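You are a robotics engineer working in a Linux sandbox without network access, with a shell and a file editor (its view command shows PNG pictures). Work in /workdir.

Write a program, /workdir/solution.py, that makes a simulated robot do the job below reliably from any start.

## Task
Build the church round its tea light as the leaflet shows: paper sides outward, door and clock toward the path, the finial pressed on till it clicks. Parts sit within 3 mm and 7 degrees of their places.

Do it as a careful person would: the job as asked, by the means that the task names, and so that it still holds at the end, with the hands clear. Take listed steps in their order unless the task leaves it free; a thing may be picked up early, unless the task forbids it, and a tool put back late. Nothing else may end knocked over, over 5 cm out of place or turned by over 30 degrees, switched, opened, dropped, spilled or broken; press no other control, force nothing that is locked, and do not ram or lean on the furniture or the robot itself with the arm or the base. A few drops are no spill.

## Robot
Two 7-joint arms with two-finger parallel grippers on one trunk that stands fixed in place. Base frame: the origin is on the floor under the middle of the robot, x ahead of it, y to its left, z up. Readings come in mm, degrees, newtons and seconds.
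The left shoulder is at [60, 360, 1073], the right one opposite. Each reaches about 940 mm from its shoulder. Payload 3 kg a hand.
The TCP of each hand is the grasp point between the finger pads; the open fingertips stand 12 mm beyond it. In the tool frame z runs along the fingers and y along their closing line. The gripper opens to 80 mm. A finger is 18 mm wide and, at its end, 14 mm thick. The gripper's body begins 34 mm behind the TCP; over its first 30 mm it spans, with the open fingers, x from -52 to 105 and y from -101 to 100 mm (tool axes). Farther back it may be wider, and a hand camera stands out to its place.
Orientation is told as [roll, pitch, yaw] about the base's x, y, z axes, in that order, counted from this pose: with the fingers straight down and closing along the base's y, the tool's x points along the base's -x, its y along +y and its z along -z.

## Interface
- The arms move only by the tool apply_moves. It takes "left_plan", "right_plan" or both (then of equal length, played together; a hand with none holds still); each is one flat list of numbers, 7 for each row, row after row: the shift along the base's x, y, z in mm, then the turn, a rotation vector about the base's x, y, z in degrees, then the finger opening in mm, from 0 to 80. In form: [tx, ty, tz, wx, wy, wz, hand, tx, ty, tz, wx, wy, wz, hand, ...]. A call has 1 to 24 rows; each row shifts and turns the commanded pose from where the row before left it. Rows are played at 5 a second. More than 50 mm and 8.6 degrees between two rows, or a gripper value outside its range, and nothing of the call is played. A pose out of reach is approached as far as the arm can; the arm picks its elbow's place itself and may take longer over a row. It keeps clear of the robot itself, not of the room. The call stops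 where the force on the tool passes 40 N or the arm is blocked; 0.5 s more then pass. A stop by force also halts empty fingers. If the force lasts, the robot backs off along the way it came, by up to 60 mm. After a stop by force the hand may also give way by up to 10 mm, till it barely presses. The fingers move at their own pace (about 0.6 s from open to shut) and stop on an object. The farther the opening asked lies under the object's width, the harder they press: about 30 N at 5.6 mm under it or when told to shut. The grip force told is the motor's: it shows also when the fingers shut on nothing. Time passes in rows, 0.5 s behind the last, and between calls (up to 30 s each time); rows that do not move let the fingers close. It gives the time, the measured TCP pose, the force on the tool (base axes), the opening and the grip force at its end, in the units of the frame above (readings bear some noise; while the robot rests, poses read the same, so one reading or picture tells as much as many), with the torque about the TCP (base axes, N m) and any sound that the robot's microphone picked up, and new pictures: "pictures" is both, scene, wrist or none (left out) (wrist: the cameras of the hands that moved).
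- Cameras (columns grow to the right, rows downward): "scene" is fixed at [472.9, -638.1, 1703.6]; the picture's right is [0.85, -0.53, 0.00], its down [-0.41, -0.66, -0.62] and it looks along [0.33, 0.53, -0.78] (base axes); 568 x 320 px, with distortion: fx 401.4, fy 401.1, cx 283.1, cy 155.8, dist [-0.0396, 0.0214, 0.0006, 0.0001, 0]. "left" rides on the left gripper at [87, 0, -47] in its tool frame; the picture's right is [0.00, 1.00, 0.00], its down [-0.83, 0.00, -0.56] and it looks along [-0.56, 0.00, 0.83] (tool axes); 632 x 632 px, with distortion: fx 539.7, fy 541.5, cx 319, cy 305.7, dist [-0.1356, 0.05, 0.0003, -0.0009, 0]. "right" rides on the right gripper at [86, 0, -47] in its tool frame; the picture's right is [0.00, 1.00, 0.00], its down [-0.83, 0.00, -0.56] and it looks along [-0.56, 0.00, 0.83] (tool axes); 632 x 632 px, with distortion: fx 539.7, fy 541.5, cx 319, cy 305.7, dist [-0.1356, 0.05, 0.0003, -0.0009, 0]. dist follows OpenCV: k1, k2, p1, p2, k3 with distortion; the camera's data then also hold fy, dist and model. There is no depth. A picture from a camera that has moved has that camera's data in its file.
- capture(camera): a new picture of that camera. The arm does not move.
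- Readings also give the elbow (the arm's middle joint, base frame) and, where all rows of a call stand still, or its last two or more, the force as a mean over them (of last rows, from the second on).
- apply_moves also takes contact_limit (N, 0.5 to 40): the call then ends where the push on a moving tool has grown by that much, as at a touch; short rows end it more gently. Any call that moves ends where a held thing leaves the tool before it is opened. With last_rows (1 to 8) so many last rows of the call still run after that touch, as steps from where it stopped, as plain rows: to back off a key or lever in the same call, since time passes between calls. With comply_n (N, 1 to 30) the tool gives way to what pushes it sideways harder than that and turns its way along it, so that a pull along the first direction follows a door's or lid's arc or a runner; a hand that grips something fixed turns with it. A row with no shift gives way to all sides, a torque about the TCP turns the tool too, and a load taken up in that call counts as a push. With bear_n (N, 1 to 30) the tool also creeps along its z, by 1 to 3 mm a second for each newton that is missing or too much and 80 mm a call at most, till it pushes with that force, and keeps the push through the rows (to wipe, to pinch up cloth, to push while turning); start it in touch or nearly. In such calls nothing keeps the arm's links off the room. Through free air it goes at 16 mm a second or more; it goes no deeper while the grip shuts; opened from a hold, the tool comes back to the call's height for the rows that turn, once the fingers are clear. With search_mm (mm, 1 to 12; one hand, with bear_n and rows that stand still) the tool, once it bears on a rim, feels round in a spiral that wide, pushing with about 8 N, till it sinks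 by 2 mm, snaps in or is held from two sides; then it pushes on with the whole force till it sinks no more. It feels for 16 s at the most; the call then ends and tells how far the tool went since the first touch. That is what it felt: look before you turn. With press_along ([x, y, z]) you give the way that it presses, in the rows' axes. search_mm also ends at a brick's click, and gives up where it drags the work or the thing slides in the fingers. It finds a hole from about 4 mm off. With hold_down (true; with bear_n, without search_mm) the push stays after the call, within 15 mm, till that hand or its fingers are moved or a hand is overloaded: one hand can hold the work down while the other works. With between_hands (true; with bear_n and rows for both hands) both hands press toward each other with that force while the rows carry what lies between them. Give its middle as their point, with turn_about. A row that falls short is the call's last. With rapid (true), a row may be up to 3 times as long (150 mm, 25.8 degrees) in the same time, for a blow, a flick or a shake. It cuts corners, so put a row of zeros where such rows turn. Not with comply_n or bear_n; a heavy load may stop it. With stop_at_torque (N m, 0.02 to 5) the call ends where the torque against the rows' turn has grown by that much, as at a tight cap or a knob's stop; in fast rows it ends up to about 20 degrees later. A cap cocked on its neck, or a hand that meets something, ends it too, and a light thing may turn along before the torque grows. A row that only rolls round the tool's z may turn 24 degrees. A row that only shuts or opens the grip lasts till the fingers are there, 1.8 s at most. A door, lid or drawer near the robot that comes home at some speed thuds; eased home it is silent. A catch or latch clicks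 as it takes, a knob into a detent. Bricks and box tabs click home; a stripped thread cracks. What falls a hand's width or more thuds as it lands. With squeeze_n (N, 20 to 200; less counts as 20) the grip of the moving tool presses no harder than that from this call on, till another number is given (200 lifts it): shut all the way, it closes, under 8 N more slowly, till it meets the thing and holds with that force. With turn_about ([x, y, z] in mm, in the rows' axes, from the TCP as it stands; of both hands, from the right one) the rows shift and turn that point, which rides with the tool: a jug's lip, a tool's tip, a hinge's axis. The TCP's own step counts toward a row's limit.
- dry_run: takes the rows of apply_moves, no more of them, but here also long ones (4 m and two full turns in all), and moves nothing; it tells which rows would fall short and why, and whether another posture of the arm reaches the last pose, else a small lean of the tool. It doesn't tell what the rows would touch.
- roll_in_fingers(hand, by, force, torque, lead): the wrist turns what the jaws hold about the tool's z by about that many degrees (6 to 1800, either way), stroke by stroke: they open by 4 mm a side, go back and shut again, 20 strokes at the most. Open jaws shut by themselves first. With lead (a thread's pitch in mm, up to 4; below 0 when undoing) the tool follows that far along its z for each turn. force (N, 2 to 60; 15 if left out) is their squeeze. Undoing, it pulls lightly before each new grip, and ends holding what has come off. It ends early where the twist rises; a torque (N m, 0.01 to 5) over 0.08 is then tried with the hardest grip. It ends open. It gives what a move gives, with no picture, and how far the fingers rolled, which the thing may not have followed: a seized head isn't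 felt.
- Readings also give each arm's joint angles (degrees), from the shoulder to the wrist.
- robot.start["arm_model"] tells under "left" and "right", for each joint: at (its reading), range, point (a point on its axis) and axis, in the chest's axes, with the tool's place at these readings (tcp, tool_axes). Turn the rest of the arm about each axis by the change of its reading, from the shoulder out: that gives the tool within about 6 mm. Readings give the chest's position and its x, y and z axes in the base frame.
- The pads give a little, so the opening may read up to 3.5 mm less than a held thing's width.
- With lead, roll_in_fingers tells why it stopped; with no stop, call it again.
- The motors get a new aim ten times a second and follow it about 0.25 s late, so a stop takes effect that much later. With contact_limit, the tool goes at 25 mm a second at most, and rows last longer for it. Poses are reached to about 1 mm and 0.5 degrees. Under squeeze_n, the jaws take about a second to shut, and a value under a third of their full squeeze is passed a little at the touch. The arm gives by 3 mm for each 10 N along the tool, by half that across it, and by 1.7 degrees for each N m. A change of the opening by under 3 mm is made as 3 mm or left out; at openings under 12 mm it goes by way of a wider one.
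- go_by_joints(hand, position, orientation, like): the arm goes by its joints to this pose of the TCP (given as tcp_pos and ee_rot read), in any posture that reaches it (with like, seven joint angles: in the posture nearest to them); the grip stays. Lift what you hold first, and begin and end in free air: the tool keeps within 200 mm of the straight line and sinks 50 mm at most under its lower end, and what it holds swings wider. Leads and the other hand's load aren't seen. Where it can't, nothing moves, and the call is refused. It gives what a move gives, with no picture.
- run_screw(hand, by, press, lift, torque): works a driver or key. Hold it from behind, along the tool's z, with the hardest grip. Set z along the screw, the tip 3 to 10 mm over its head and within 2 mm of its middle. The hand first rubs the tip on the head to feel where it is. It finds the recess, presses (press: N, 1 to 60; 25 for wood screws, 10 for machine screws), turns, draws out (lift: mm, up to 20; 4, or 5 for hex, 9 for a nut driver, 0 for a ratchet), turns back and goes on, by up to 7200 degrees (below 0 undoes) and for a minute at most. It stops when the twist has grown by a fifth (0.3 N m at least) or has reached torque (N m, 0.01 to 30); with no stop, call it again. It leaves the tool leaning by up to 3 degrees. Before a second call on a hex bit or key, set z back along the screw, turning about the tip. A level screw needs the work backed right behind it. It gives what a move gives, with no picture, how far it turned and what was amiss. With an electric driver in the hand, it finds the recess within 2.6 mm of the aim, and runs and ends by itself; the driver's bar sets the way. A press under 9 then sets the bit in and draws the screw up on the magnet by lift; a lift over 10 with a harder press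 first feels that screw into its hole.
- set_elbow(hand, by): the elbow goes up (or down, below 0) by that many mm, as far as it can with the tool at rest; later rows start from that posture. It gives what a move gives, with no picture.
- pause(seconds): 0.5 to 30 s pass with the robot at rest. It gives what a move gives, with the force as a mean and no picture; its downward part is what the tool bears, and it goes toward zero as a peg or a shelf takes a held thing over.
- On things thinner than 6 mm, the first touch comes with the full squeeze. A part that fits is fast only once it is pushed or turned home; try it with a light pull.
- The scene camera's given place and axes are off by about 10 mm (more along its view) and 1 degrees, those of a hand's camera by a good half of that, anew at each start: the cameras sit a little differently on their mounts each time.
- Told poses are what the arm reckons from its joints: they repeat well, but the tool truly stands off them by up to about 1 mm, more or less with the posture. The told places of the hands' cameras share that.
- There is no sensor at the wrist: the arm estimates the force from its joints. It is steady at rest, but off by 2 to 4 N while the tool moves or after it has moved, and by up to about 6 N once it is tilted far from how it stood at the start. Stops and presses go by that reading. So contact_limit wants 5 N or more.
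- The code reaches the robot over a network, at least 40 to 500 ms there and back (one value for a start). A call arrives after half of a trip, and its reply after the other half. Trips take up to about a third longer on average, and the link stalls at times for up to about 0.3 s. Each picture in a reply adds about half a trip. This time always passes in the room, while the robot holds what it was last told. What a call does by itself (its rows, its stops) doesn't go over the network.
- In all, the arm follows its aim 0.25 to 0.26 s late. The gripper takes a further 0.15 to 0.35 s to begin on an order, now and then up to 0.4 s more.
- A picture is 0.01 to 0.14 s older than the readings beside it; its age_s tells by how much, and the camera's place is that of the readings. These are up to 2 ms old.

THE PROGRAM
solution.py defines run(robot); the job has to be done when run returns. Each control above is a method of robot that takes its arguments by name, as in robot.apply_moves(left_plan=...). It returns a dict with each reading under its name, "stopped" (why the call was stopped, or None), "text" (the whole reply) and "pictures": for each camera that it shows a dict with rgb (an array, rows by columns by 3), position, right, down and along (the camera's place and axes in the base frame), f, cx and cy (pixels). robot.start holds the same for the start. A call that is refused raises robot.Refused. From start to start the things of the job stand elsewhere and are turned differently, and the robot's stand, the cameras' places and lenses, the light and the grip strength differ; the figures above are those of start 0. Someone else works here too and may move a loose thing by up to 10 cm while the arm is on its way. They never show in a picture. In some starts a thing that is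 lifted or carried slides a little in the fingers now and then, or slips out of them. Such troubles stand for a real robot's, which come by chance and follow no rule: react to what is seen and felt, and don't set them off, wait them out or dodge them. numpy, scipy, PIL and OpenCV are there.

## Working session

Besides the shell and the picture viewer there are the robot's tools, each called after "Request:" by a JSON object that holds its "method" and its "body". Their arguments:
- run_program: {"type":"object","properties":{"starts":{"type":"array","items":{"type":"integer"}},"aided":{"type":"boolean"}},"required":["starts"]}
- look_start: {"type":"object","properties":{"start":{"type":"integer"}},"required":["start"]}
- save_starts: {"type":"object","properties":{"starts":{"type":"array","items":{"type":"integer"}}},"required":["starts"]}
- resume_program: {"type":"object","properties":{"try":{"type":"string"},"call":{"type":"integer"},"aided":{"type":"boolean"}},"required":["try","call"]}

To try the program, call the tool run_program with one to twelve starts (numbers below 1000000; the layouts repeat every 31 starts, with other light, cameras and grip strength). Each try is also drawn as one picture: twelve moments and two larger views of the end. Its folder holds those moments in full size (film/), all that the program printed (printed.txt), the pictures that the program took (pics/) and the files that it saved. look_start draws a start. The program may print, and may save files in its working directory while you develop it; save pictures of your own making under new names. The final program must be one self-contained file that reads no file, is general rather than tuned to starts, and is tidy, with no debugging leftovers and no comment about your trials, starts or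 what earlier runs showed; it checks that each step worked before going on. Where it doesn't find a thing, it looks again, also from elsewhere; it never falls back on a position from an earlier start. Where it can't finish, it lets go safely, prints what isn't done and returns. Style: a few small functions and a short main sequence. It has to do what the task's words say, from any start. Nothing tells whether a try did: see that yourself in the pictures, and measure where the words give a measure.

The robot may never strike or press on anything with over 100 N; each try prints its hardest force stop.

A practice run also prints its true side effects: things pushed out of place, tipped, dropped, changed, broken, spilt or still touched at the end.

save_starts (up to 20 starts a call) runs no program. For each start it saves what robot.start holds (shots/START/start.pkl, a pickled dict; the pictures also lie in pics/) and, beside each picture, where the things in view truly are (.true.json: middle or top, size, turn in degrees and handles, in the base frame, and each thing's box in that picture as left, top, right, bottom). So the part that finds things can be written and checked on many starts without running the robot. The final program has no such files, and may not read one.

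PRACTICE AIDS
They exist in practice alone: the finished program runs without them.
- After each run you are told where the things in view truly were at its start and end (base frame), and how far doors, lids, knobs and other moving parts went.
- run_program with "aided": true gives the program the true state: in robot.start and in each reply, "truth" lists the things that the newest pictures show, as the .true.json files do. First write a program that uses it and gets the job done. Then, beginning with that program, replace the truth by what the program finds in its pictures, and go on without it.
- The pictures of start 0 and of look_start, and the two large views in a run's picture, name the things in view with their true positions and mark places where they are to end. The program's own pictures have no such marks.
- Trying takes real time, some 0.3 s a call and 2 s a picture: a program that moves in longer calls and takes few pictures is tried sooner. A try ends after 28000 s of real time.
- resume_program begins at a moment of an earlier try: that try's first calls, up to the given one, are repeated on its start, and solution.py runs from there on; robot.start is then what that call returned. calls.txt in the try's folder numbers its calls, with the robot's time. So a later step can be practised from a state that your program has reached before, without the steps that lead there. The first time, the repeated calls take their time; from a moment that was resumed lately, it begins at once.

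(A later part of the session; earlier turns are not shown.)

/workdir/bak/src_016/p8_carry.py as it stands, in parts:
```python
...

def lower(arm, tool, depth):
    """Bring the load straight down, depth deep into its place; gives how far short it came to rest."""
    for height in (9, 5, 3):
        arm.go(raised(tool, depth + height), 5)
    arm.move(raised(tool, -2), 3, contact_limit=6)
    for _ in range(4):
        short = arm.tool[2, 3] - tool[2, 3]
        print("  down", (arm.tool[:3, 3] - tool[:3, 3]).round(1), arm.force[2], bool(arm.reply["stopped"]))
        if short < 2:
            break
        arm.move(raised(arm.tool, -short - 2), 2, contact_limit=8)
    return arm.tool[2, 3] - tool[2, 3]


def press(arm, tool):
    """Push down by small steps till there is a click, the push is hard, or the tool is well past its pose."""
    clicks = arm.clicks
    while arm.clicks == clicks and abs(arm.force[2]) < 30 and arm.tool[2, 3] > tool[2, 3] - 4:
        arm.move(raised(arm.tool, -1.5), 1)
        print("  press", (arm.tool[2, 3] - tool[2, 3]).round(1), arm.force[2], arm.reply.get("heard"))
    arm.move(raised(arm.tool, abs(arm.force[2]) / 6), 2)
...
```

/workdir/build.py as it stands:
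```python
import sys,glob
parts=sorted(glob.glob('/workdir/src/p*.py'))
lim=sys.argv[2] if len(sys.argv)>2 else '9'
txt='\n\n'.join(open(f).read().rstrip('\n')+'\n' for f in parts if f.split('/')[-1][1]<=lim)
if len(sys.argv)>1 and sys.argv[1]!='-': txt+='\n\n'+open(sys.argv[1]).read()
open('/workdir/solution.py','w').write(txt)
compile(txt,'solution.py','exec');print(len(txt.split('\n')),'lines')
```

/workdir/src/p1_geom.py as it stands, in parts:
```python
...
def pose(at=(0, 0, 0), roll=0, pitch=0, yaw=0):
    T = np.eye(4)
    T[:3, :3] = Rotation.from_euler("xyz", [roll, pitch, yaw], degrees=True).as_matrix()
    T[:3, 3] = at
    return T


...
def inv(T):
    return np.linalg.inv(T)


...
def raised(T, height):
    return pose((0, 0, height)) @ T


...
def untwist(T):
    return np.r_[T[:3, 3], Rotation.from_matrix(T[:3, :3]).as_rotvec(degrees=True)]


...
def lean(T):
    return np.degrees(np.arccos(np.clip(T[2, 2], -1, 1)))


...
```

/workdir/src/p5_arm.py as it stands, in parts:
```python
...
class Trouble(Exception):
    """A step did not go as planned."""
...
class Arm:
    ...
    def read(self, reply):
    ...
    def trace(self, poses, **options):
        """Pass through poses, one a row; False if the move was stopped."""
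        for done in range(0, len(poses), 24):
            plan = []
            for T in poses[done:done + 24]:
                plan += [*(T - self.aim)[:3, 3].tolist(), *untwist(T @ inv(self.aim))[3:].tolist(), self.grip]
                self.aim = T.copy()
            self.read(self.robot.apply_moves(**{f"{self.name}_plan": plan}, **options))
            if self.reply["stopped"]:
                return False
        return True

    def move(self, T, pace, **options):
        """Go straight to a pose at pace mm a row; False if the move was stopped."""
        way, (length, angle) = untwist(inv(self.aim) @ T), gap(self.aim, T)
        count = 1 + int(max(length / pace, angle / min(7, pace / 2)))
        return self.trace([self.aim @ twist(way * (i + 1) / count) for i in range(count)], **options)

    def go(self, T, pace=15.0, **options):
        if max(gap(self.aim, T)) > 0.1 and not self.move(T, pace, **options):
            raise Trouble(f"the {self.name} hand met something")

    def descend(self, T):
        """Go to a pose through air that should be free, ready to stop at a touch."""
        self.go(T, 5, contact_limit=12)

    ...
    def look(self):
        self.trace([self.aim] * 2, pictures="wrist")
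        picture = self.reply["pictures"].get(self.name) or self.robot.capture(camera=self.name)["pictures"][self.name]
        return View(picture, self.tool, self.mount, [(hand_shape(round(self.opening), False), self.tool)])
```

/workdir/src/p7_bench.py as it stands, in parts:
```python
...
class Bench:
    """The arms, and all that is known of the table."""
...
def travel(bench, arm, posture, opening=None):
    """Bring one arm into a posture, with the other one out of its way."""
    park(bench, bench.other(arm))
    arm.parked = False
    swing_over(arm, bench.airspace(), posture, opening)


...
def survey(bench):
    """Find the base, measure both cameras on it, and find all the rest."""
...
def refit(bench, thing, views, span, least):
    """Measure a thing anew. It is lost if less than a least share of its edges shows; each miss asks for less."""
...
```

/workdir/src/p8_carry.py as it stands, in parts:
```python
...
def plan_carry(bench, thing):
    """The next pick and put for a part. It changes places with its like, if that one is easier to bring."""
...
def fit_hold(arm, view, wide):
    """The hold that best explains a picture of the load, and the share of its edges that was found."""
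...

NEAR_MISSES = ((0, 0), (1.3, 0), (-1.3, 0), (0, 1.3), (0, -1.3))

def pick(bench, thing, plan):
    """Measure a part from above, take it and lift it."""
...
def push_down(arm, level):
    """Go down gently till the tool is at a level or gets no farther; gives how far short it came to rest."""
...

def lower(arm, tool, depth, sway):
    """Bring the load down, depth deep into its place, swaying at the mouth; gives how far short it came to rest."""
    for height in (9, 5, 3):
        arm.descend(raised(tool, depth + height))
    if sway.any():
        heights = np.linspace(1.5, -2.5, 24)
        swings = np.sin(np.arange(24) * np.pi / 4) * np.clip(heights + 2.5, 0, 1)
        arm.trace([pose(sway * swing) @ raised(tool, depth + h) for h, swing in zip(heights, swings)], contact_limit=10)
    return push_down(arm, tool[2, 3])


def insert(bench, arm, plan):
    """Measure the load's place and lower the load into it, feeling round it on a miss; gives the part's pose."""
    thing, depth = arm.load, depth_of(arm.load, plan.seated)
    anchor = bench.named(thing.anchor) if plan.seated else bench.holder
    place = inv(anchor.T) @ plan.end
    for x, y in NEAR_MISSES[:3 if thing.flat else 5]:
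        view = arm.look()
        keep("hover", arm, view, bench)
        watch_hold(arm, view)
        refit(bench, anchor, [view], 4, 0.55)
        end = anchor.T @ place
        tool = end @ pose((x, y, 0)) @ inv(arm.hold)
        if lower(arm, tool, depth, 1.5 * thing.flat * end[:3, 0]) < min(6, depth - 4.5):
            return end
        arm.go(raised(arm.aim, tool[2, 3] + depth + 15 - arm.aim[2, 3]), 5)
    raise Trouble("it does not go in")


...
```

```bash
cd /workdir; cat > x_feel.py <<'E'
import sys,traceback
sys.stdout=open('log.txt','w',buffering=1)
np.set_printoptions(precision=2,suppress=True,linewidth=250)
def note(*a,**k): pass
keep=note
def tr(arm):
    return [(t['centre'],t['yaw'],t['tilt']) for t in arm.reply.get('truth',[]) if t['name'] in('window wall','church base') and 'tilt' in t and (t['name']=='church base' or t['centre'][2]>980)]
def job(robot):
    bench=Bench(robot);survey(bench)
    for p in bench.parts[:1]: p.done=True
    thing=bench.parts[1];a,u=plan_carry(bench,thing);arm=a.arm
    print(thing.name,arm.name,'tilt',round(180-lean(a.grip.pose)),u.seated,inv(arm.hold if arm.load else inv(a.grip.pose))[:3,3])
    pick(bench,thing,a);travel(bench,arm,u.posture);place=inv(bench.base.T)@u.end
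    for x,y in OFFS:
        v=arm.look();refit(bench,bench.base,[v],6,.3);h,s=fit_hold(arm,v,False)
        print('==',x,y,'hold',untwist(arm.hold@inv(h))[[0,2,4]],round(s,2),tr(arm))
        E=bench.base.T@place;tool=E@pose((x,y,0))@inv(arm.hold)
        for hh in(9,5,3): arm.go(raised(tool,62+hh),5)
        rows=[]
        for k in range(18):
            arm.trace([raised(arm.aim,-.5)])
            r=arm.reply;F=E[:3,:3].T@r[arm.name+'_contact_force'];M=E[:3,:3].T@r[arm.name+'_moment'];d=untwist(inv(E)@arm.tool@arm.hold)
            rows.append(np.r_[d[0],d[1],d[2]-62,d[4],F,M])
            if rows[-1][6]-np.median([q[6] for q in rows[:4]])>4.5: break
        R=np.array(rows).T
        for n,q in zip(('x','y','z','pitch','Fx','Fy','Fz','Mx','My'),R):
            if n in('z','Fz','Fx','My','x'): print('  ',n,' '.join(f'{w:.2f}' if n=='My' else f'{w:.1f}' for w in q))
        arm.go(raised(tool,77),5)
OFFS=[(0,0),(1,0),(-1,0),(2,0),(-2,0),(3,0),(-3,0),(0,2),(0,0)]
def run(robot):
    try: job(robot)
    except Exception: print('CRASH',traceback.format_exc()[-700:])
    print(robot.pause(seconds=1)['text'])
E
python3 build.py x_feel.py
```

```text
1673 lines
```

Request:
{"method": "run_program", "body": {"starts": [64], "aided": true}}

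```text
start 64: the program ran to its end; ended at 345 s after 264 calls; force stops 0; side effects: church side l is still touched; picture: runs/023_start64/film.png
truly, at the start (base frame, mm): church base middle [652.0, -32.0, 951.0], turned -90.0 degrees; battery tea light middle [707.0, -376.0, 928.0], turned 99.0 degrees; window wall middle [593.0, 177.0, 949.0], turned -93.0 degrees; window wall middle [635.0, 175.0, 949.0], turned -93.0 degrees; red door gable middle [677.0, 173.0, 975.0], turned -93.0 degrees; blue window gable middle [719.0, 171.0, 975.0], turned -93.0 degrees; church roof middle [748.0, -209.0, 955.0], turned -71.0 degrees; clock block middle [559.0, -210.0, 929.0], turned -61.0 degrees; belfry middle [575.0, -285.0, 934.0], turned 117.0 degrees; spire middle [660.0, -320.0, 941.0], turned 104.0 degrees; snowy tree middle [796.0, 113.0, 957.0], turned -48.0 degrees; snowy tree middle [755.0, 278.0, 957.0], turned -147.0 degrees; finial middle [816.0, -359.0, 919.0], turned -12.0 degrees; wall holder middle [656.0, 174.0, 919.0], turned -93.0 degrees; house ornament middle [552.0, 354.0, 919.0], turned -40.0 degrees
truly, at the end (base frame, mm): church base middle [652.0, -31.0, 951.0], turned -90.0 degrees; battery tea light middle [707.0, -376.0, 928.0], turned 99.0 degrees; window wall middle [651.0, -79.0, 1039.0], turned 0.0 degrees; window wall middle [635.0, 175.0, 949.0], turned -93.0 degrees; red door gable middle [677.0, 173.0, 975.0], turned -93.0 degrees; blue window gable middle [719.0, 171.0, 975.0], turned -93.0 degrees; church roof middle [748.0, -209.0, 955.0], turned -71.0 degrees; clock block middle [559.0, -210.0, 929.0], turned -61.0 degrees; belfry middle [575.0, -285.0, 934.0], turned 117.0 degrees;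 spire middle [660.0, -320.0, 941.0], turned 104.0 degrees; snowy tree middle [796.0, 113.0, 957.0], turned -48.0 degrees; snowy tree middle [755.0, 278.0, 957.0], turned -147.0 degrees; finial middle [816.0, -359.0, 919.0], turned -12.0 degrees; wall holder middle [656.0, 174.0, 919.0], turned -93.0 degrees; leaflet middle [1027.0, -30.0, 1043.0], turned -82.0 degrees
truly, parts that move: red mailer front wall turns from 90 (shut) to 0 (open) degrees: 0 at the start, 0 to 0 on the way, 0 at the end; red mailer right inner wall turns from 90 (shut) to 0 (open) degrees: 0 at the start, 0 to 0 on the way, 0 at the end; red mailer right front ear turns from 90 (shut) to 0 (open) degrees: -0 at the start, -0 to -0 on the way, -0 at the end
```

```bash
cd /workdir; cat runs/023_*/log.txt
```

```text
first window wall left tilt 30 True [-27.5   0.   61. ]
== 0 0 hold [-0.17  3.06 -0.42] 0.97 [([652.0, -32.0, 951.0], -90.0, 0), ([652.0, -79.0, 1041.0], 0.0, 0)]
   x -0.2 -0.0 -0.0 -0.1 -0.1 -0.1 -0.1 -0.0 -0.0 -0.0 -0.0 0.1 -0.1 -0.1 -0.0 -0.0 0.1 0.1
   z 2.7 1.7 1.8 0.6 0.6 -0.5 -0.4 -1.6 -1.5 -1.5 -2.8 -2.6 -3.8 -3.6 -4.7 -4.6 -5.8 -5.8
   Fx 2.1 1.2 1.1 0.8 0.9 1.7 1.7 3.0 3.0 2.9 1.9 1.9 1.9 1.8 0.8 0.8 0.6 0.7
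   Fz 1.2 1.6 1.7 0.8 0.8 0.9 0.9 0.7 0.6 0.7 0.3 0.4 0.9 0.8 -0.0 -0.0 -0.0 -0.1
   My 0.43 0.42 0.41 0.35 0.36 0.36 0.35 0.56 0.57 0.56 0.48 0.48 0.35 0.34 0.25 0.25 0.24 0.24
== 1 0 hold [ 0.03  2.62 -0.65] 0.93 [([652.0, -32.0, 951.0], -90.0, 0), ([651.0, -80.0, 1040.0], 0.0, 0)]
   x 1.0 1.0 0.9 0.9 0.9 0.8 0.8 0.8 0.8 0.9 0.9 0.8 0.8 0.8 0.9 0.9 0.9 0.9
   z 1.5 1.5 0.7 0.8 0.8 -0.4 -0.3 -1.0 -2.5 -2.4 -2.3 -3.6 -3.6 -4.6 -4.6 -5.7 -5.6 -6.7
   Fx 0.8 0.9 -0.0 -0.0 -0.0 0.6 0.6 0.9 0.8 0.7 0.7 2.2 2.2 2.3 2.3 2.6 2.7 1.7
   Fz 0.8 0.8 0.9 1.0 1.0 1.6 1.6 2.5 1.2 1.2 1.3 1.1 0.9 0.8 0.8 -0.4 -0.4 0.1
   My 0.46 0.47 0.51 0.52 0.52 0.46 0.45 0.27 0.20 0.20 0.20 0.46 0.46 0.42 0.42 0.43 0.43 0.39
== -1 0 hold [ 0.01  2.76 -0.51] 0.92 [([652.0, -32.0, 951.0], -90.0, 0), ([653.0, -80.0, 1040.0], 0.0, 0)]
   x -1.9 -1.8 -1.8 -1.8 -1.8 -1.9 -1.9 -1.8 -1.8 -1.5 -1.5 -1.1 -0.8
   z 2.0 2.0 0.9 1.1 1.0 -0.3 -0.3 -1.2 -1.2 -1.4 -1.5 -1.9 -2.2
   Fx 2.0 2.0 1.4 1.4 1.4 2.4 2.5 2.4 2.4 3.2 3.8 3.8 4.1
   Fz 1.0 1.0 0.6 0.6 0.6 0.4 0.5 1.3 1.2 3.3 3.8 4.1 5.4
   My 0.41 0.40 0.33 0.33 0.33 0.48 0.49 0.57 0.56 0.59 0.57 0.57 0.61
== 2 0 hold [ 0.16  2.42 -0.72] 0.95 [([652.0, -32.0, 951.0], -90.0, 0), ([650.0, -80.0, 1038.0], 0.0, 0)]
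   x 2.2 2.1 2.1 2.2 2.2 2.2 2.2 2.1 2.1 1.9 1.5 1.5 1.2 1.8 1.5 1.7 1.8 1.5
   z 2.3 2.4 2.4 1.3 1.3 0.1 0.2 -0.8 -0.8 -1.6 -1.9 -2.0 -2.9 -5.5 -4.5 -5.5 -5.5 -6.9
   Fx 1.0 1.0 0.9 0.7 0.7 0.9 0.9 1.6 1.6 1.4 1.3 1.1 -0.0 -0.7 1.4 1.6 1.7 1.4
   Fz 0.8 0.8 0.8 -0.3 -0.2 0.1 0.1 -0.9 -0.9 1.6 2.3 2.4 3.6 -0.3 -0.2 0.2 0.1 0.2
   My 0.39 0.39 0.39 0.19 0.19 0.37 0.38 0.19 0.18 0.38 0.44 0.45 0.23 0.57 0.37 0.47 0.47 0.53
== -2 0 hold [ 0.07  2.73 -0.57] 0.95 [([652.0, -32.0, 951.0], -90.0, 0), ([654.0, -80.0, 1040.0], 0.0, 0)]
   x -1.7 -1.7 -1.7 -1.5 -1.5 -1.4 -1.4 -1.4 -1.3 -1.3 -1.1 -1.1 -1.2 -1.2 -1.2 -0.4
   z 3.2 2.2 2.3 1.1 1.2 0.0 0.1 0.1 -1.1 -1.1 -1.6 -1.6 -1.6 -1.5 -1.6 -2.2
   Fx 2.5 2.4 2.4 1.0 1.1 0.7 0.7 0.7 1.0 0.9 2.3 2.7 2.6 4.5 4.4 3.9
   Fz -0.7 0.4 0.3 0.5 0.5 -0.3 -0.2 -0.3 0.7 0.7 2.4 2.8 3.6 4.4 4.7 5.7
   My 0.39 0.30 0.30 0.27 0.27 0.31 0.32 0.31 0.38 0.38 0.45 0.43 0.45 0.16 0.17 0.40
== 3 0 hold [ 0.18  2.3  -0.61] 0.9 [([652.0, -32.0, 951.0], -90.0, 0), ([649.0, -80.0, 1037.0], 0.0, 1)]
   x 2.6 2.6 2.6 2.9 2.9 2.7 2.7 2.6 2.7 2.6 2.6 2.6 2.1 2.1 2.1 2.1 2.1 2.4
   z 3.0 1.8 1.9 0.6 0.7 -0.4 -0.4 -1.4 -1.3 -1.6 -1.5 -1.5 -1.9 -1.9 -2.0 -2.1 -2.2 -2.7
   Fx 3.2 2.8 2.8 3.3 3.3 2.8 2.3 1.9 1.9 1.7 -0.1 -0.1 0.2 -1.7 -1.6 -2.3 -2.2 -2.7
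   Fz 0.9 0.6 0.6 -0.1 -0.0 -0.0 -0.0 0.7 0.6 1.7 2.9 2.9 2.4 3.3 3.3 4.3 4.4 5.8
   My 0.59 0.56 0.56 0.47 0.47 0.50 0.49 0.45 0.45 0.53 0.44 0.44 0.26 0.31 0.31 0.24 0.24 0.19
== -3 0 hold [ 0.05  2.91 -0.68] 0.96 [([652.0, -32.0, 951.0], -90.0, 0), ([656.0, -79.0, 1037.0], 0.0, 0)]
   x -3.0 -3.0 -3.0 -3.2 -3.2 -2.8 -2.8 -2.7 -2.5 -2.2 -2.1
   z 1.9 2.0 1.9 0.6 0.6 -0.3 -0.3 -0.5 -0.6 -0.7 -0.7
   Fx -0.2 -0.3 -0.3 -0.4 -0.4 -0.3 -0.2 0.1 0.4 0.8 2.6
   Fz 0.8 0.7 1.0 1.3 1.3 2.3 2.5 4.0 4.2 5.2 5.5
   My 0.21 0.21 0.22 0.33 0.34 0.27 0.27 0.28 0.25 0.23 0.12
== 0 2 hold [ 0.04  2.92 -0.67] 0.96 [([652.0, -32.0, 951.0], -90.0, 0), ([648.0, -80.0, 1038.0], 0.0, 0)]
   x 0.1 0.1 0.1 0.1 -0.0 -0.0 -0.2 -0.1 -0.0 -0.1 -0.6 -0.1 -0.0 -0.0 -0.0 0.2 0.2 0.1
   z 2.6 2.6 1.2 1.3 0.3 0.3 -0.2 -0.2 -0.4 -0.7 -2.0 -2.9 -3.9 -3.9 -3.9 -4.4 -5.6 -5.6
   Fx 2.9 3.0 2.5 2.5 2.5 2.5 2.9 2.7 2.7 2.9 3.5 2.7 2.8 2.8 2.7 2.6 2.4 2.5
   Fz 0.4 0.3 1.2 1.2 1.4 1.6 2.6 3.0 3.5 4.0 2.0 2.4 2.0 1.2 1.1 1.7 1.8 1.5
   My 0.49 0.49 0.42 0.43 0.43 0.42 0.60 0.61 0.62 0.63 0.74 0.70 0.69 0.68 0.68 0.62 0.45 0.43
== 0 0 hold [-0.28  3.8  -0.14] 0.94 [([652.0, -31.0, 951.0], -90.0, 0), ([651.0, -78.0, 1039.0], 0.0, 0)]
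   x 0.7 0.6 0.6 0.6 0.5 0.9 0.9 0.4 0.5 0.4 0.4 0.4 0.4 0.4 0.4 0.4 0.4 0.1
   z 3.1 1.7 1.8 1.0 1.0 -0.3 -0.2 -0.8 -2.0 -2.0 -1.9 -2.9 -2.9 -4.0 -4.0 -5.2 -5.1 -6.1
   Fx 1.7 2.4 2.4 1.6 1.6 1.3 1.3 2.0 1.7 1.7 1.7 1.9 1.8 2.3 2.3 1.4 1.4 1.5
   Fz 1.5 0.8 0.8 1.6 1.6 1.2 1.2 0.5 0.8 0.7 0.7 0.9 1.0 0.5 0.5 -0.3 -0.4 0.2
   My 0.32 0.41 0.40 0.50 0.49 0.36 0.36 0.29 0.36 0.37 0.37 0.42 0.42 0.38 0.38 0.41 0.41 0.37
t: 344.8
left_tcp_pos: [623.9, -80.1, 1067.6]
left_ee_rot: [-0.1, 30.3, 180.0]
left_contact_force: [1.5, -0.5, -1.5]
left_mean force: [1.49, -0.49, -1.5]
left_moment: [0.16, 0.36, -0.02]
left_opening: 5.6
left_grip_force: 27.1
left_joint angles: [42.1, 19.4, -1.6, 100.4, -29.7, 40.3, -119.7]
left_elbow: [197.0, 239.0, 1343.9]
right_tcp_pos: [330.6, -519.1, 1299.3]
right_ee_rot: [-0.1, -0.1, -0.1]
right_contact_force: [0.8, 0.0, 0.6]
right_mean force: [0.86, -0.04, 0.69]
right_moment: [-0.08, 0.09, 0.16]
right_opening: 44.0
right_grip_force: 0.1
right_joint angles: [-31.1, -40.4, 0.4, 121.8, 0.2, 98.4, -30.7]
right_elbow: [-61.1, -286.0, 1367.0]
chest position: [-0.0, 0.1, 1072.9]
chest axes: [[1.0, 0.0, 0.0], [0.0, 1.0, 0.0], [0.0, 0.0, 1.0]]
```

```bash
cd /workdir; python3 - <<'E'
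import re
p='src/p8_carry.py';s=open(p).read()
a=s.index('def lower(');b=s.index('def insert(')
s=s[:a]+'''def lower(arm, tool, depth):
    """Line the load up over the mouth of its place, feel through that, and go on till it is depth deep;
    gives how far short it came to rest."""
    for height in (9, 6, 4, 3, 3, 3, 3):
        arm.descend(raised(tool, depth + height))
        if height < 5 and np.linalg.norm(((arm.tool - tool) @ arm.hold)[:2, 3]) < 0.45:
            break
    free = arm.push
    for _ in range(16):
        arm.move(raised(arm.aim, -1), 2)
        if arm.tool[2, 3] < tool[2, 3] + depth - 4:
            note("mouth", "", tries=_, push=arm.push - free)
            return push_down(arm, tool[2, 3])
        if arm.push > free + 6.5:
            break
    note("rim", "", deep=tool[2, 3] + depth - arm.tool[2, 3], push=arm.push - free)
    return depth


'''+s[b:]
s=s.replace("if lower(arm, tool, depth, 1.5 * thing.flat * end[:3, 0]) < min(6, depth - 4.5):","if lower(arm, tool, depth) < min(6, depth - 4.5):")
s=s.replace("NEAR_MISSES = ((0, 0), (1.3, 0), (-1.3, 0), (0, 1.3), (0, -1.3))","NEAR_MISSES = ((0, 0), (1.8, 0), (-1.8, 0), (0, 1.8), (0, -1.8))")
open(p,'w').write(s)
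p='src/p5_arm.py';s=open(p).read()
s=s.replace('''            self.read(self.robot.apply_moves(**{f"{self.name}_plan": plan}, **options))
''','''            try:
                self.read(self.robot.apply_moves(**{f"{self.name}_plan": plan}, **options))
            except self.robot.Refused as refusal:
                self.aim = self.tool.copy()
                raise Trouble(f"a move was refused: {refusal}") from refusal
''')
open(p,'w').write(s)
E
python3 build.py x_log.py
```

```text
1707 lines
```

Request:
{"method": "run_program", "body": {"starts": [69,63,71,72], "aided": true}}

```text
start 69: the program ran to its end; ended at 711 s after 404 calls; force stops 0; side effects: none; picture: runs/024_start69/film.png
truly, at the start (base frame, mm): church base middle [652.0, -32.0, 951.0], turned -90.0 degrees; battery tea light middle [587.0, -204.0, 928.0], turned -45.0 degrees; window wall middle [618.0, 196.0, 949.0], turned -75.0 degrees; window wall middle [659.0, 207.0, 949.0], turned -75.0 degrees; red door gable middle [699.0, 218.0, 975.0], turned -75.0 degrees; blue window gable middle [740.0, 229.0, 975.0], turned -75.0 degrees; church roof middle [705.0, -244.0, 955.0], turned -90.0 degrees; clock block middle [584.0, -307.0, 929.0], turned 31.0 degrees; belfry middle [874.0, -322.0, 934.0], turned 111.0 degrees; spire middle [673.0, -394.0, 941.0], turned -67.0 degrees; snowy tree middle [868.0, 304.0, 957.0], turned 39.0 degrees; snowy tree middle [790.0, 379.0, 957.0], turned 80.0 degrees; finial middle [752.0, -452.0, 919.0], turned -148.0 degrees; wall holder middle [679.0, 213.0, 919.0], turned -75.0 degrees; house ornament middle [551.0, 354.0, 919.0], turned -40.0 degrees
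truly, at the end (base frame, mm): church base middle [652.0, -32.0, 951.0], turned -90.0 degrees; battery tea light middle [651.0, -31.0, 941.0], turned -150.0 degrees; window wall middle [652.0, -80.0, 963.0], turned 0.0 degrees; window wall middle [667.0, 174.0, 958.0], turned -76.0 degrees; red door gable middle [699.0, 218.0, 975.0], turned -75.0 degrees; blue window gable middle [740.0, 229.0, 975.0], turned -75.0 degrees; church roof middle [705.0, -244.0, 955.0], turned -90.0 degrees; clock block middle [584.0, -307.0, 929.0], turned 31.0 degrees; belfry middle [874.0, -322.0, 934.0], turned 111.0 degrees; spire middle [673.0, -394.0, 941.0], turned -67.0 degrees; snowy tree middle [868.0, 304.0, 957.0], turned 39.0 degrees; snowy tree middle [790.0, 379.0, 957.0], turned 80.0 degrees; finial middle [752.0, -452.0, 919.0], turned -148.0 degrees; red mailer front wall middle [325.0, 558.0, 911.0], turned to 0.0 degrees (shut 90.0, open 0.0); red mailer right front ear middle [409.0, 475.0, 911.0], turned to -0.0 degrees (shut 90.0, open 0.0); red mailer middle [387.0, 620.0, 911.0], turned -45.0 degrees
truly, parts that move: red mailer right inner wall turns from 90 (shut) to 0 (open) degrees: 0 at the start, 0 to 0 on the way, 0 at the end; red mailer front wall turns from 90 (shut) to 0 (open) degrees: 0 at the start, 0 to 0 on the way, 0 at the end; red mailer right front ear turns from 90 (shut) to 0 (open) degrees: -0 at the start, -0 to -0 on the way, -0 at the end; red mailer right wall top turns from 90 (shut) to 0 (open) degrees: 0 at the start, 0 to 0 on the way, 0 at the end

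start 63: the program ran to its end; ended at 1203 s after 657 calls; force stops 0; side effects: none; picture: runs/024_start63/film.png
truly, at the start (base frame, mm): church base middle [652.0, -32.0, 951.0], turned -90.0 degrees; battery tea light middle [574.0, -212.0, 928.0], turned -55.0 degrees; window wall middle [595.0, 201.0, 949.0], turned -105.0 degrees; window wall middle [636.0, 190.0, 949.0], turned -105.0 degrees; red door gable middle [676.0, 179.0, 975.0], turned -105.0 degrees; blue window gable middle [717.0, 169.0, 975.0], turned -105.0 degrees; church roof middle [705.0, -244.0, 955.0], turned -90.0 degrees; clock block middle [603.0, -293.0, 929.0], turned -56.0 degrees; belfry middle [848.0, -354.0, 934.0], turned 95.0 degrees; spire middle [662.0, -385.0, 941.0], turned -133.0 degrees; snowy tree middle [690.0, 370.0, 957.0], turned 101.0 degrees; snowy tree middle [847.0, 113.0, 957.0], turned -171.0 degrees; finial middle [776.0, -450.0, 919.0], turned 138.0 degrees; wall holder middle [656.0, 185.0, 919.0], turned -105.0 degrees; house ornament middle [552.0, 354.0, 919.0], turned -40.0 degrees; glitter tin middle [620.0, 422.0, 919.0], turned -45.0 degrees
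truly, at the end (base frame, mm): church base middle [651.0, -32.0, 951.0], turned -90.0 degrees; window wall middle [651.0, 17.0, 963.0], turned -180.0 degrees; red door gable middle [600.0, -32.0, 989.0], turned -90.0 degrees; church roof middle [652.0, -32.0, 1040.0], turned -90.0 degrees; clock block middle [627.0, -32.0, 1097.0], turned -89.0 degrees; belfry middle [627.0, -32.0, 1132.0], turned -89.0 degrees; spire middle [627.0, -32.0, 1179.0], turned 91.0 degrees; snowy tree middle [621.0, -129.0, 970.0], turned 0.0 degrees; snowy tree middle [621.0, 66.0, 970.0], turned 98.0 degrees; finial middle [627.0, -32.0, 1218.0], turned -53.0 degrees
truly, parts that move: red mailer front wall turns from 90 (shut) to 0 (open) degrees: 0 at the start, 0 to 0 on the way, 0 at the end; red mailer right front ear turns from 90 (shut) to 0 (open) degrees: -0 at the start, -0 to -0 on the way, -0 at the end; red mailer right inner wall turns from 90 (shut) to 0 (open) degrees: 0 at the start, 0 to 0 on the way, 0 at the end; red mailer right outer wall turns from 90 (shut) to 0 (open) degrees: -0 at the start, -0 to -0 on the way, -0 at the end; red mailer right wall top turns from 90 (shut) to 0 (open) degrees: 0 at the start, 0 to 0 on the way, 0 at the end

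start 71: the program ran to its end; ended at 1317 s after 825 calls; force stops 0; side effects: none; picture: runs/024_start71/film.png
truly, at the start (base frame, mm): church base middle [711.0, -87.0, 951.0], turned -90.0 degrees; battery tea light middle [673.0, -432.0, 928.0], turned -32.0 degrees; window wall middle [633.0, 210.0, 949.0], turned -114.0 degrees; window wall middle [671.0, 193.0, 949.0], turned -114.0 degrees; red door gable middle [709.0, 176.0, 975.0], turned -114.0 degrees; blue window gable middle [748.0, 159.0, 975.0], turned -114.0 degrees; church roof middle [839.0, -320.0, 955.0], turned -48.0 degrees; clock block middle [909.0, -440.0, 929.0], turned -26.0 degrees; belfry middle [647.0, -284.0, 934.0], turned 14.0 degrees; spire middle [698.0, -360.0, 941.0], turned 5.0 degrees; snowy tree middle [854.0, 195.0, 957.0], turned -40.0 degrees; snowy tree middle [820.0, 298.0, 957.0], turned 29.0 degrees; finial middle [592.0, -307.0, 919.0], turned 137.0 degrees; wall holder middle [690.0, 184.0, 919.0], turned -114.0 degrees; house ornament middle [587.0, 318.0, 919.0], turned -40.0 degrees
truly, at the end (base frame, mm): church base middle [711.0, -87.0, 951.0], turned -90.0 degrees; window wall middle [712.0, -135.0, 963.0], turned 0.0 degrees; window wall middle [710.0, -39.0, 963.0], turned -180.0 degrees; red door gable middle [659.0, -87.0, 989.0], turned -90.0 degrees; church roof middle [710.0, -87.0, 1040.0], turned -90.0 degrees; clock block middle [684.0, -87.0, 1097.0], turned -90.0 degrees; belfry middle [685.0, -87.0, 1132.0], turned 91.0 degrees; spire middle [685.0, -87.0, 1179.0], turned 1.0 degrees; snowy tree middle [680.0, 10.0, 970.0], turned -130.0 degrees; snowy tree middle [682.0, -185.0, 970.0], turned 75.0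 degrees; finial middle [685.0, -87.0, 1218.0], turned -53.0 degrees
truly, parts that move: red mailer right front ear turns from 90 (shut) to 0 (open) degrees: -0 at the start, -0 to -0 on the way, -0 at the end; red mailer front wall turns from 90 (shut) to 0 (open) degrees: 0 at the start, 0 to 0 on the way, 0 at the end; red mailer right outer wall turns from 90 (shut) to 0 (open) degrees: -0 at the start, -0 to -0 on the way, -0 at the end

start 72: the program ran to its end; ended at 1115 s after 678 calls; force stops 0; side effects: none; picture: runs/024_start72/film.png
truly, at the start (base frame, mm): church base middle [652.0, -32.0, 951.0], turned -90.0 degrees; battery tea light middle [568.0, -200.0, 928.0], turned -75.0 degrees; window wall middle [677.0, 170.0, 949.0], turned -64.0 degrees; window wall middle [715.0, 188.0, 949.0], turned -64.0 degrees; red door gable middle [753.0, 207.0, 975.0], turned -64.0 degrees; blue window gable middle [790.0, 225.0, 975.0], turned -64.0 degrees; church roof middle [742.0, -223.0, 955.0], turned -73.0 degrees; clock block middle [843.0, -433.0, 929.0], turned -59.0 degrees; belfry middle [639.0, -315.0, 934.0], turned -156.0 degrees; spire middle [862.0, -349.0, 941.0], turned -43.0 degrees; snowy tree middle [639.0, 302.0, 957.0], turned 86.0 degrees; snowy tree middle [789.0, 388.0, 957.0], turned -77.0 degrees; finial middle [572.0, -288.0, 919.0], turned -101.0 degrees; wall holder middle [734.0, 197.0, 919.0], turned -64.0 degrees; house ornament middle [552.0, 354.0, 919.0], turned -40.0 degrees; glitter tin middle [620.0, 422.0, 919.0], turned -45.0 degrees
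truly, at the end (base frame, mm): church base middle [652.0, -32.0, 951.0], turned -90.0 degrees; window wall middle [652.0, -80.0, 963.0], turned 0.0 degrees; window wall middle [652.0, 16.0, 963.0], turned 180.0 degrees; red door gable middle [600.0, -32.0, 989.0], turned -90.0 degrees; church roof middle [652.0, -32.0, 1040.0], turned -90.0 degrees; clock block middle [627.0, -31.0, 1097.0], turned -90.0 degrees; belfry middle [627.0, -31.0, 1132.0], turned 90.0 degrees; spire middle [627.0, -31.0, 1179.0], turned 0.0 degrees; snowy tree middle [622.0, -131.0, 970.0], turned -34.0 degrees; snowy tree middle [622.0, 66.0, 970.0], turned 180.0 degrees; finial middle [627.0, -31.0, 1218.0], turned -45.0 degrees; red mailer front wall middle [325.0, 558.0, 911.0], turned to 0.0 degrees (shut 90.0, open 0.0); red mailer right front ear middle [410.0, 475.0, 911.0], turned to -0.0 degrees (shut 90.0, open 0.0); red mailer middle [387.0, 620.0, 911.0], turned -45.0 degrees; red mailer right outer wall middle [480.0, 526.0, 911.0], turned to -0.0 degrees (shut 90.0, open 0.0); red mailer left front ear middle [242.0, 643.0, 911.0], turned to -0.0 degrees (shut 90.0, open 0.0)
truly, parts that move: red mailer right inner wall turns from 90 (shut) to 0 (open) degrees: 0 at the start, 0 to 0 on the way, 0 at the end; red mailer front wall turns from 90 (shut) to 0 (open) degrees: 0 at the start, 0 to 0 on the way, 0 at the end; red mailer right front ear turns from 90 (shut) to 0 (open) degrees: -0 at the start, -0 to -0 on the way, -0 at the end; red mailer right wall top turns from 90 (shut) to 0 (open) degrees: 0 at the start, 0 to 0 on the way, 0 at the end; red mailer right outer wall turns from 90 (shut) to 0 (open) degrees: -0 at the start, -0 to -0 on the way, -0 at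 the end; red mailer left front ear turns from 90 (shut) to 0 (open) degrees: -0 at the start, -0 to -0 on the way, -0 at the end
```

```bash
cd /workdir; cat > lg.sh <<'E'
for d in "$@"; do echo "== $d"; sed 's/  */ /g; s/\[ /[/g; s/ \]/]/g' runs/$d/log.txt | grep -v "^ mount" | sed 's/ grip / g/; s/ measure / m/; s/ window//; s/ False//; s/ True/!/; s/ hold / h/; s/ down / d/; s/ mouth / u/; s/^plan //; s/\b0\.\([0-9]\)/.\1/g; s/\.0\b//g' | cut -c1-200 | awk '/^ /{printf "%s|",$0;next}{printf "\n%s|",$0}'; echo; done
E
sh lg.sh $(cd runs; ls -d 024_*)
```

```text
== 024_start63

tea light 56 r  | 17 m0.91 .87 [.8 1.3] | g36.6 | 18 h0.62 [-.5 0. -.9] | 19 m0.99 .12 [.6 0.] | u8 .9 | d0.15 6.6 | 20 m0.77 .4 [.5 1.5] |
first wall 92 l 1.21 30| 21 m0.99 .92 [.3 0.] | g5.4 | 22 h0.92 [.7 -2.4 0.] | 23 m0.93 .9 [.9 .2] | u8 .8 | d0.03 3.1 | 24 m0.81 .31 [.1 .1] |
second wall 132 r 2.57 30| 25 m0.98 .65 [1.6 .2] | g5.4 | 26 h0.96 [-.4 -1.3 1.2] | 27 m0.97 .39 [1.3 .2] | u8 -1 | d0.23 -.1! | 28 m0.91 .47 [.6 .3] |
blue gable 170 l .04 | 29 m1 .88 [1.7 .2] | g5.7 | 30 h0.98 [.4 -.7 -.6] | 31 m0.87 .94 [1.1 .1] | u6 -.2 | d0.48 5.6 | 32 m0.77 .36 [.1 .7] |
red door gable 206 l  | 33 m0.99 .94 [.6 .1] | g5.4 | 34 h0.89 [-0. .1 -.2] | 35 m0.88 .88 [.3 0.] | u8 .8 | d-.83 3.9 | 36 m0.91 .85 [.5 .4] |
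roof 238 r  | 37 m0.92 .85 [1.1 .1] | g33.6 | 38 h0.89 [.2 0. -.1] | 39 m0.99  [1.1 .2] | u6 -.2 | d-.32 3.8 | 40 m0.92  [.6 .3] | 41 m0.92  [.6 .3] | 42 m0.92 .81 [.7 0.] |
clock block 283 r .14 15| 43 m0.96 .83 [.9 0.] | g33.6 | 44 h1 [.1 -.4 .3] | 45 m0.96 .1 [.6 .2] | u6 1.1 | d-.46 5.7 | 46 m0.94 .78 [.5 .4] |
belfry 319 r .07 15| 47 m0.85 .87 [2. .2] | g33.3 | 48 h0.85 [.2 -.6 -2.] | 49 m0.85 .79 [.5 .5] | u6 1.2 | d0.37 6.6 | 50 m0.85 .64 [.5 .4] |
spire 353 r 1.37 30| MOVED spire [662. -385. 941.] [711. -303. 941.] tilt 0 call 362| 51 m0.01  [8.7 3.3] |
TROUBLE spire 362 the spire is not where it was|
spire 373 r 1.36 30| 52 m0.96 .86 [.4 .1] | g33.6 | 53 h0.99 [-.6 .2 -.1] | 54 m0.99 .79 [.8 .3] | u7 1.7 | d0.24 4.4 | 55 m0.95 .85 [.2 .4] |
finial 409 r 2.86 75| 56 m0.87 .67 [1.6 .8] | g17.4 | 57 h0.76 [.1 -.9 .9] | 58 m0.79  [.3 .6] | u7 -.2 | d0.65 9.6 | press 2.55 12.3  | press 2.45 14.1  | press 2.35 15.5  | press 2.15 17.9  | HEARD snap 448| press 1.25 18.9 1 | 59 m0.62 .02 [.6 0.] | 60 m0.62 .02 [.6 0.] | 61 m0.9 .62 [.6 .5] |
first tree 459 l 2.14 50| 62 m0.71 .95 [.2 .3] | 63 m0.64 .97 [2.2 .3] | g34.8 | SLID [1.6 3.1 -9.3] tilt 3 0| 64 m0.68 .35 [1.2 .2] | rim -.77 8.2 | SLID [1.3 2.6 -8.5] tilt 3 0| 65 m0.7 .39 [.4 0.] | rim -.37 7.5 | SLID [1.1 2.4 -8.9] tilt 0 0| 66 m0.7 .42 [.1 .1] | rim -6.79 7 | SLID [1.4 2. -8.] tilt 2 0| 67 m0.7 .31 [.4 0.] | rim -6.16 6.8 | SLID [1.1 2.3 -7.5] tilt 5 0| 68 m0.71 .37 [.1 0.] | rim -4.97 7.7 |
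TROUBLE first tree 541 it does not go in| 69 h0.64 [-3.2 5.6 5.] | SLID [3.5 .2 -5.9] tilt 45 50|
replan first tree 549 5.29| SLID [.3 -.2 -.3] tilt 2 0| 70 m0.72 .69 [.2 0.] | u8 .6 | d0.38 4.9 | 71 m0.7 .93 [.2 1.8] |
second tree 573 l .56 35| 72 m0.04  [8. 0.] |
TROUBLE second tree 580 the second tree is not where it was| seek .32 [.2] second tree| seek .46 [.4] second tree| seek .4 [.4] second tree|
second tree 609 l .56 35| 73 m0.63 .96 [5.3 .5] | 74 m0.61 .93 [.1 .1] | g34.5 | 75 m1 .38 [.3 .1] | u8 .1 | d-.66 3.7 | 76 m0.59 .6 [.2 .3] |
cpu 103|
== 024_start69

tea light 62 r  | 17 m0.93 .84 [.3 .5] | g36.4 | 18 h0.66 [-.3 .1 -.8] | 19 m0.95 .05 [.2 .1] | u7 .9 | d0.57 2.5 | 20 m0.77 .25 [.8 .2] | 21 m0.77 .25 [.8 .2] | 22 m0.86 .62 [.2 0.] |
first wall 111 l 1.84 40| 23 m0.97 .91 [.3 0.] | g5.4 | 24 h0.99 [-.1 1.1 -.7] | 25 m0.94 .91 [.5 .1] | u7 .8 | d-.05 5.8 | 26 m0.84 .6 [.1 .1] |
second wall 153 l 1.85 30| 27 m0.95 .93 [.4 .1] | g5.4 |
TROUBLE second wall 166 it slipped out of the fingers|
TROUBLE second wall 206 the front of the second window wall is not to be seen|
TROUBLE second wall 245 the front of the second window wall is not to be seen|
TROUBLE second wall 284 the front of the second window wall is not to be seen|
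TROUBLE second wall 324 the front of the second window wall is not to be seen|
TROUBLE second wall 364 the front of the second window wall is not to be seen|
TROUBLE second wall 402 the front of the second window wall is not to be seen|
Not done: second wall, blue window gable, red door gable, roof, clock block, belfry, spire, finial, first tree, second tree (second window wall: the front of the second window wall is not to be seen).|
cpu 87|
== 024_start71

tea light 68 r  | 17 m0.92 .82 [.6 .5] | g36.9 | 18 h0.74 [-.3 -0. -.3] | 19 m0.98 .14 [.2 0.] | u6 .3 | d0.39 7.3 | 20 m0.82 .33 [.5 .4] |
first wall 104 l 1.14 30| 21 m1 .92 [.7 0.] | g5.6 | 22 h0.99 [.2 -.6 -.1] | 23 m0.95 .89 [1.3 .1] | u6 .5 | d0.46 1.1! | 24 m0.91 .41 [.3 0.] |
second wall 145 r 2.51 30| 25 m0.91 .07 [.8 .1] | g5.6 | 26 h0.92 [.8 -.7 1.4] | 27 m0.89 .65 [.8 .1] | u8 1.6 | d0.09 2.5! | 28 m0.88 .59 [.6 .1] |
blue gable 183 l 1.15 45| 29 m0.97 .85 [.9 .2] | g5.6 | 30 h0.95 [-.2 -1.1 1.8] | 31 m0.94 .89 [.6 0.] | u7 .9 | d0.35 4.5 | 32 m0.92 .73 [.5 .2] |
red door gable 220 l  | 33 m0.99 .9 [.5 .1] | g5.6 | 34 h0.92 [-.3 .2 -.2] | 35 m0.88 .91 [.4 .1] | u7 1.3 | d-.64 3 | 36 m0.91 .69 [.2 .3] |
roof 255 r  | 37 m0.87 .84 [.5 .1] | g33.8 | 38 h0.84 [-.1 -.1 -0.] | 39 m0.93 .65 [.7 0.] | u7 -.3 | d0.07 5.8 | 40 m0.9 .86 [.3 .1] |
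clock block 291 r .36 30| 41 m0.96 .84 [1.1 1.1] | g33.7 | 42 h0.8 [-.2 .2 .1] | 43 m0.93 .76 [.4 .1] | u8 1.7 | d-.36 3.7 | 44 m0.77 .82 [.6 0.] |
belfry 326 r  | MOVED belfry [647. -284. 934.] [711. -250. 934.] tilt 0 call 334| 45 m0.03  [12. 3.5] |
TROUBLE belfry 334 the belfry is not where it was|
belfry 343 r  | 46 m0.98 .74 [.7 .7] | g33.3 | SLID [-.5 .6 -3.4] tilt 0 0| 47 h0.36 [-.1 -.1 -.6] | 48 m0.65 .65 [1.3 .9] | u7 .8 | d3.83 2.7! | d3.73 2.9! | SLID [-.7 .5 -4.] tilt 0 0| 49 h0.35 [-.1 -0. -.5] | 50 m0.71 .66 [1. .3] | rim -3.85 6.8 | SLID [-.1 .5 -3.8] tilt 0 0| 51 h0.35 [-.3 .1 0.] | 52 m0.68 .66 [.7 1.] | rim 3.72 7.5 | SLID [.1 0. -3.8] tilt 0 0| 53 h0.35 [-.2 -.3 -.3] | 54 m0.77 .57 [.6 .5] | rim 3.53 7.7 | SLID [.2 .7 -3.3] tilt 0 0| 55 h0.39 [-.1 -.2 -.5] | 56 m0.8 .59 [1.3 .6] | rim 3.6 7.9 |
TROUBLE belfry 436 it does not go in| 57 h0.86 [-.7 3.7 .6] | SLID [-.6 .2 -3.2] tilt 0 0|
replan belfry 438 .65!| d1.85 7.5 |
belfry 447 r  | 58 m0.98 .82 [.5 .3] | g33.2 | SLID [-.5 .9 -4.] tilt 0 0| 59 h0.37 [0. 0. -.6] | 60 m0.75 .54 [1.1 0.] | rim -3.49 7 | SLID [.2 .4 -3.3] tilt 0 0| 61 h0.36 [.1 -.1 -.6] | 62 m0.86 .55 [.2 .1] | u6 .1 | d3.61 2.1! | d3.61 2.9! | SLID [-.6 .3 -3.6] tilt 0 0| 63 h0.36 [-0. -0. -.4] | 64 m0.78 .62 [.4 .1] | rim -3.63 6.6 | SLID [-.3 .5 -4.1] tilt 0 0| 65 h0.35 [-0. -.1 -.3] | 66 m0.81 .56 [.2 .1] | rim -3.61 7.1 | SLID [-.4 .7 -4.] tilt 0 0| 67 h0.36 [-0. -0. -.3] | 68 m0.72 .59 [0. .3] | rim -3.32 8 |
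TROUBLE belfry 521 it does not go in| 69 h0.87 [-.6 3.7 .7] | SLID [-.8 .3 -3.3] tilt 0 0|
replan belfry 523 2.82| 70 h0.81 [.4 -.2 -.6] | 71 m0.9 .69 [.4 1.2] | rim .4 6.8 | 72 h0.78 [.4 -.2 -.5] | 73 m0.9 .65 [.4 .9] | u7 1.1 | d0.01 5.1 | 74 m0.87 .72 [1.9 0.] |
spire 556 r .29 30| 75 m0.91 .83 [.7 1.1] | g33.7 | HEARD thud 572|
TROUBLE spire 572 it slipped out of the fingers| MOVED spire [698. -360. 941.] [685. -271. 941.] tilt 0 call 579|
spire 579 r .38 30| 76 m0.93 .83 [.5 .2] | g33.7 | 77 h0.85 [-.6 .3 .1] | 78 m0.94 .79 [1.6 .2] | u6 .4 | d0.37 6.7 | 79 m0.97 .84 [.4 .1] |
finial 615 r 2.94 75| 80 m0.8 .69 [.2 1.4] | g17.5 | 81 h0.7 [-0. -.6 1.] | 82 m0.93  [1.4 0.] | u6 -.4 | d0.63 4.9 | press 2.53 6.7  | press 2.53 7.7  | press 2.33 9.9  | press 2.23 12.2  | HEARD snap 650| press 1.43 11.6 1 | 83 m0.68 .45 [.5 1.5] |
first tree 654 l 1.82 35!| 84 m0.72 .88 [1.3 .5] | 85 m0.39 .68 [.2 .4] | g35 | d1.99 .6! |
first tree 683 r 1.34 35| 86 m0.64 .88 [.3 .2] | 87 m0.5 .74 [1.9 .2] | g35 | 88 m1 .72 [.2 0.] | rim 2.81 7.1 | 89 m1 .69 [.2 0.] | rim 1.71 8 | 90 m1 .71 [.1 .1] | u7 .6 | d-.44 4.2 | 91 m0.41 .88 [.3 .2] |
second tree 759 l .54 35| 92 m0.68 .8 [.3 .5] | 93 m0.41 .74 [1. .5] | g34.8 | 94 m0.87 .09 [1. .1] | rim .4 6.6 | SLID [.9 2.6 -.2] tilt 0 0| 95 m0.98 .07 [1.3 .1] | u7 .5 | d1.21 4.8 | 96 m0.47 .45 [.7 .8] | 97 m0.47 .45 [.7 .8] | 98 m0.69 .79 [.7 .1] |
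cpu 96|
== 024_start72

tea light 47 r  | 17 m0.91 .84 [.8 .1] | g36.7 | SLID [-.4 .7 -3.4] tilt 0 0| 18 h0.25 [.1 -.1 -.3] |
TROUBLE tea light 66 it has slid in the fingers| 19 h0.68 [-.4 3.5 1.1] | SLID [-.1 .5 -3.7] tilt 0 0|
replan tea light 68 1.87| 20 h0.69 [.2 0. -.4] | 21 m0.99 .12 [.3 0.] | u8 .8 | d1.07 1.4! | 22 m0.81 .38 [.6 .5] |
first wall 90 l 1.4 30| 23 m0.96 .92 [1.4 .1] | g5.4 | 24 h1 [-.3 1.3 -.2] | 25 m0.92 .9 [1.3 0.] | u7  | d0.04 6.9 | 26 m0.85 .42 [.1 .1] |
second wall 131 l 1.97 30| 27 m0.96 .86 [.6 .1] | g5.4 | 28 h0.93 [.4 .1 -.8] | 29 m0.9 .8 [.4 0.] | u6 1.1 | d-.33 5.3 | 30 m0.95 .82 [.1 .1] |
blue gable 166 l 2.23 | 31 m0.99 .94 [.8 0.] | g5.4 | 32 h0.94 [2. -2.4 -1.] | 33 m0.9 .82 [.4 .1] | u6 .8 | d0.01 7.1 | 34 m0.77 .68 [.1 .2] |
red door gable 203 l  | 35 m0.99 .97 [.5 0.] | g5.4 | 36 h0.9 [.1 -.3 .8] | 37 m0.89 .86 [.2 0.] | u6 .8 | d-.42 5.8 | 38 m0.92 .6 [.4 .2] |
roof 235 r  | 39 m0.91 .88 [.8 .1] | g33.7 | 40 h0.92 [-0. -.1 0.] | 41 m0.92 .71 [1.4 .1] | u7 -1.3 | d-.13 3.5 | 42 m0.92 .85 [.8 .1] |
clock block 271 r .09 15| 43 m0.95 .74 [1.4 1.4] | g33.7 | 44 h0.85 [.4 -.6 -.8] | 45 m0.85 .69 [.8 .1] | u7 .7 | d-.75 2 | 46 m0.99 .73 [.6 .2] |
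belfry 304 r  | 47 m0.93 .86 [.6 .1] | g33.3 | SLID [-0. .3 -2.5] tilt 0 0| 48 h0.43 [-.3 0. -.1] | 49 m0.63 .66 [1.5 .2] | u6 .4 | d3.77 .1! | d3.77 ! | SLID [-.1 -.2 -2.9] tilt 0 0| 50 h0.45 [-.3 .1 -0.] | 51 m0.76 .67 [.7 .1] | rim -3.8 7.1 | SLID [-.2 .7 -2.5] tilt 0 0| 52 h0.44 [-.3 .1 -0.] | 53 m0.78 .67 [.6 .4] | rim 4 7.3 | SLID [-.3 -.1 -2.7] tilt 0 0| 54 h0.43 [-.3 -.1 -.2] | 55 m0.84 .69 [.2 .3] | rim -2.5 7.4 | SLID [-.7 .2 -3.5] tilt 0 0| 56 h0.44 [-.2 .1 -.4] | 57 m0.75 .65 [.7 .5] | rim -2.73 6.9 |
TROUBLE belfry 384 it does not go in| 58 h0.93 [-.8 3.6 .7] | SLID [.2 .5 -3.2] tilt 1 0|
replan belfry 386 3.32| 59 h0.96 [-.1 0. 0.] | 60 m0.86 .77 [1.1 0.] | u7 .1 | d0.07 3.2 | 61 m0.88 .68 [.5 .3] |
spire 404 r 1.12 30| 62 m0.94 .81 [1.1 .4] | g33.7 | SLID [.6 .1 -1.9] tilt 4 0| 63 h0.61 [.2 .4 -3.5] | 64 m1 .79 [.7 .4] | u8 -.2 | d1.59 .1! | 65 m0.97 .85 [.8 .2] |
finial 436 r 2.93 75| 66 m0.84 .76 [1.3 .7] | g17.3 | 67 h0.82 [-.1 -.3 .5] | 68 m0.93  [1.4 .2] | u8 .1 | d0.31 7.7 | press 2.21 9.6  | press 2.11 11.9  | press 2.01 13.1  | press 1.81 14.8  | press 1.81 14.9  | HEARD snap 478| press .91 15.9 1 | 69 m0.73 .15 [.7 .7] | 70 m0.76 .16 [.5 .3] | 71 m0.87 .55 [1. .3] |
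first tree 489 l .45 35| 72 m0.58 .92 [2.1 .2] | 73 m0.57 .97 [3.2 .4] | g34.7 | SLID [1.2 2.4 .1] tilt 0 0| 74 m0.83  [.5 0.] | rim 1.24 8.1 | SLID [1.1 2.5 1.2] tilt 1 0| 75 m0.95  [.4 0.] | rim 1.89 8.2 | SLID [.7 3.1 .4] tilt 2 0| 76 m0.98  [.6 .1] | rim 1.89 7.1 | SLID [.6 2.9 .9] tilt 1 0| 77 m0.91  [.5 .1] | rim 2.2 7.6 | SLID [.7 2.7 .5] tilt 2 0| 78 m0.95  [.5 0.] | rim 1.94 7.2 |
TROUBLE first tree 590 it does not go in| 79 h0.62 [3.3 1.7 1.5] | SLID [-3.8 -0. -1.8] tilt 34 35|
replan first tree 599 4.44| 80 m1  [.4 .1] | u7 -.1 | d-.36 5.3 | 81 m0.52 .12 [.2 .4] | 82 m0.52 .12 [.2 .4] | 83 m0.48 .87 [1.2 .2] |
second tree 629 l .57 35| 84 m0.59 .93 [.3 .3] | 85 m0.48 .65 [.3 .8] | g34 | SLID [-.5 1.9 -1.8] tilt 2 0| 86 m0.94 .13 [.3 .1] | u7 -1 | d1.84 .7! | 87 m0.39 .5 [.8 .4] | 88 m0.45 .51 [2. 1.6] | 89 m0.59 .86 [1.1 .1] |
cpu 82|
```

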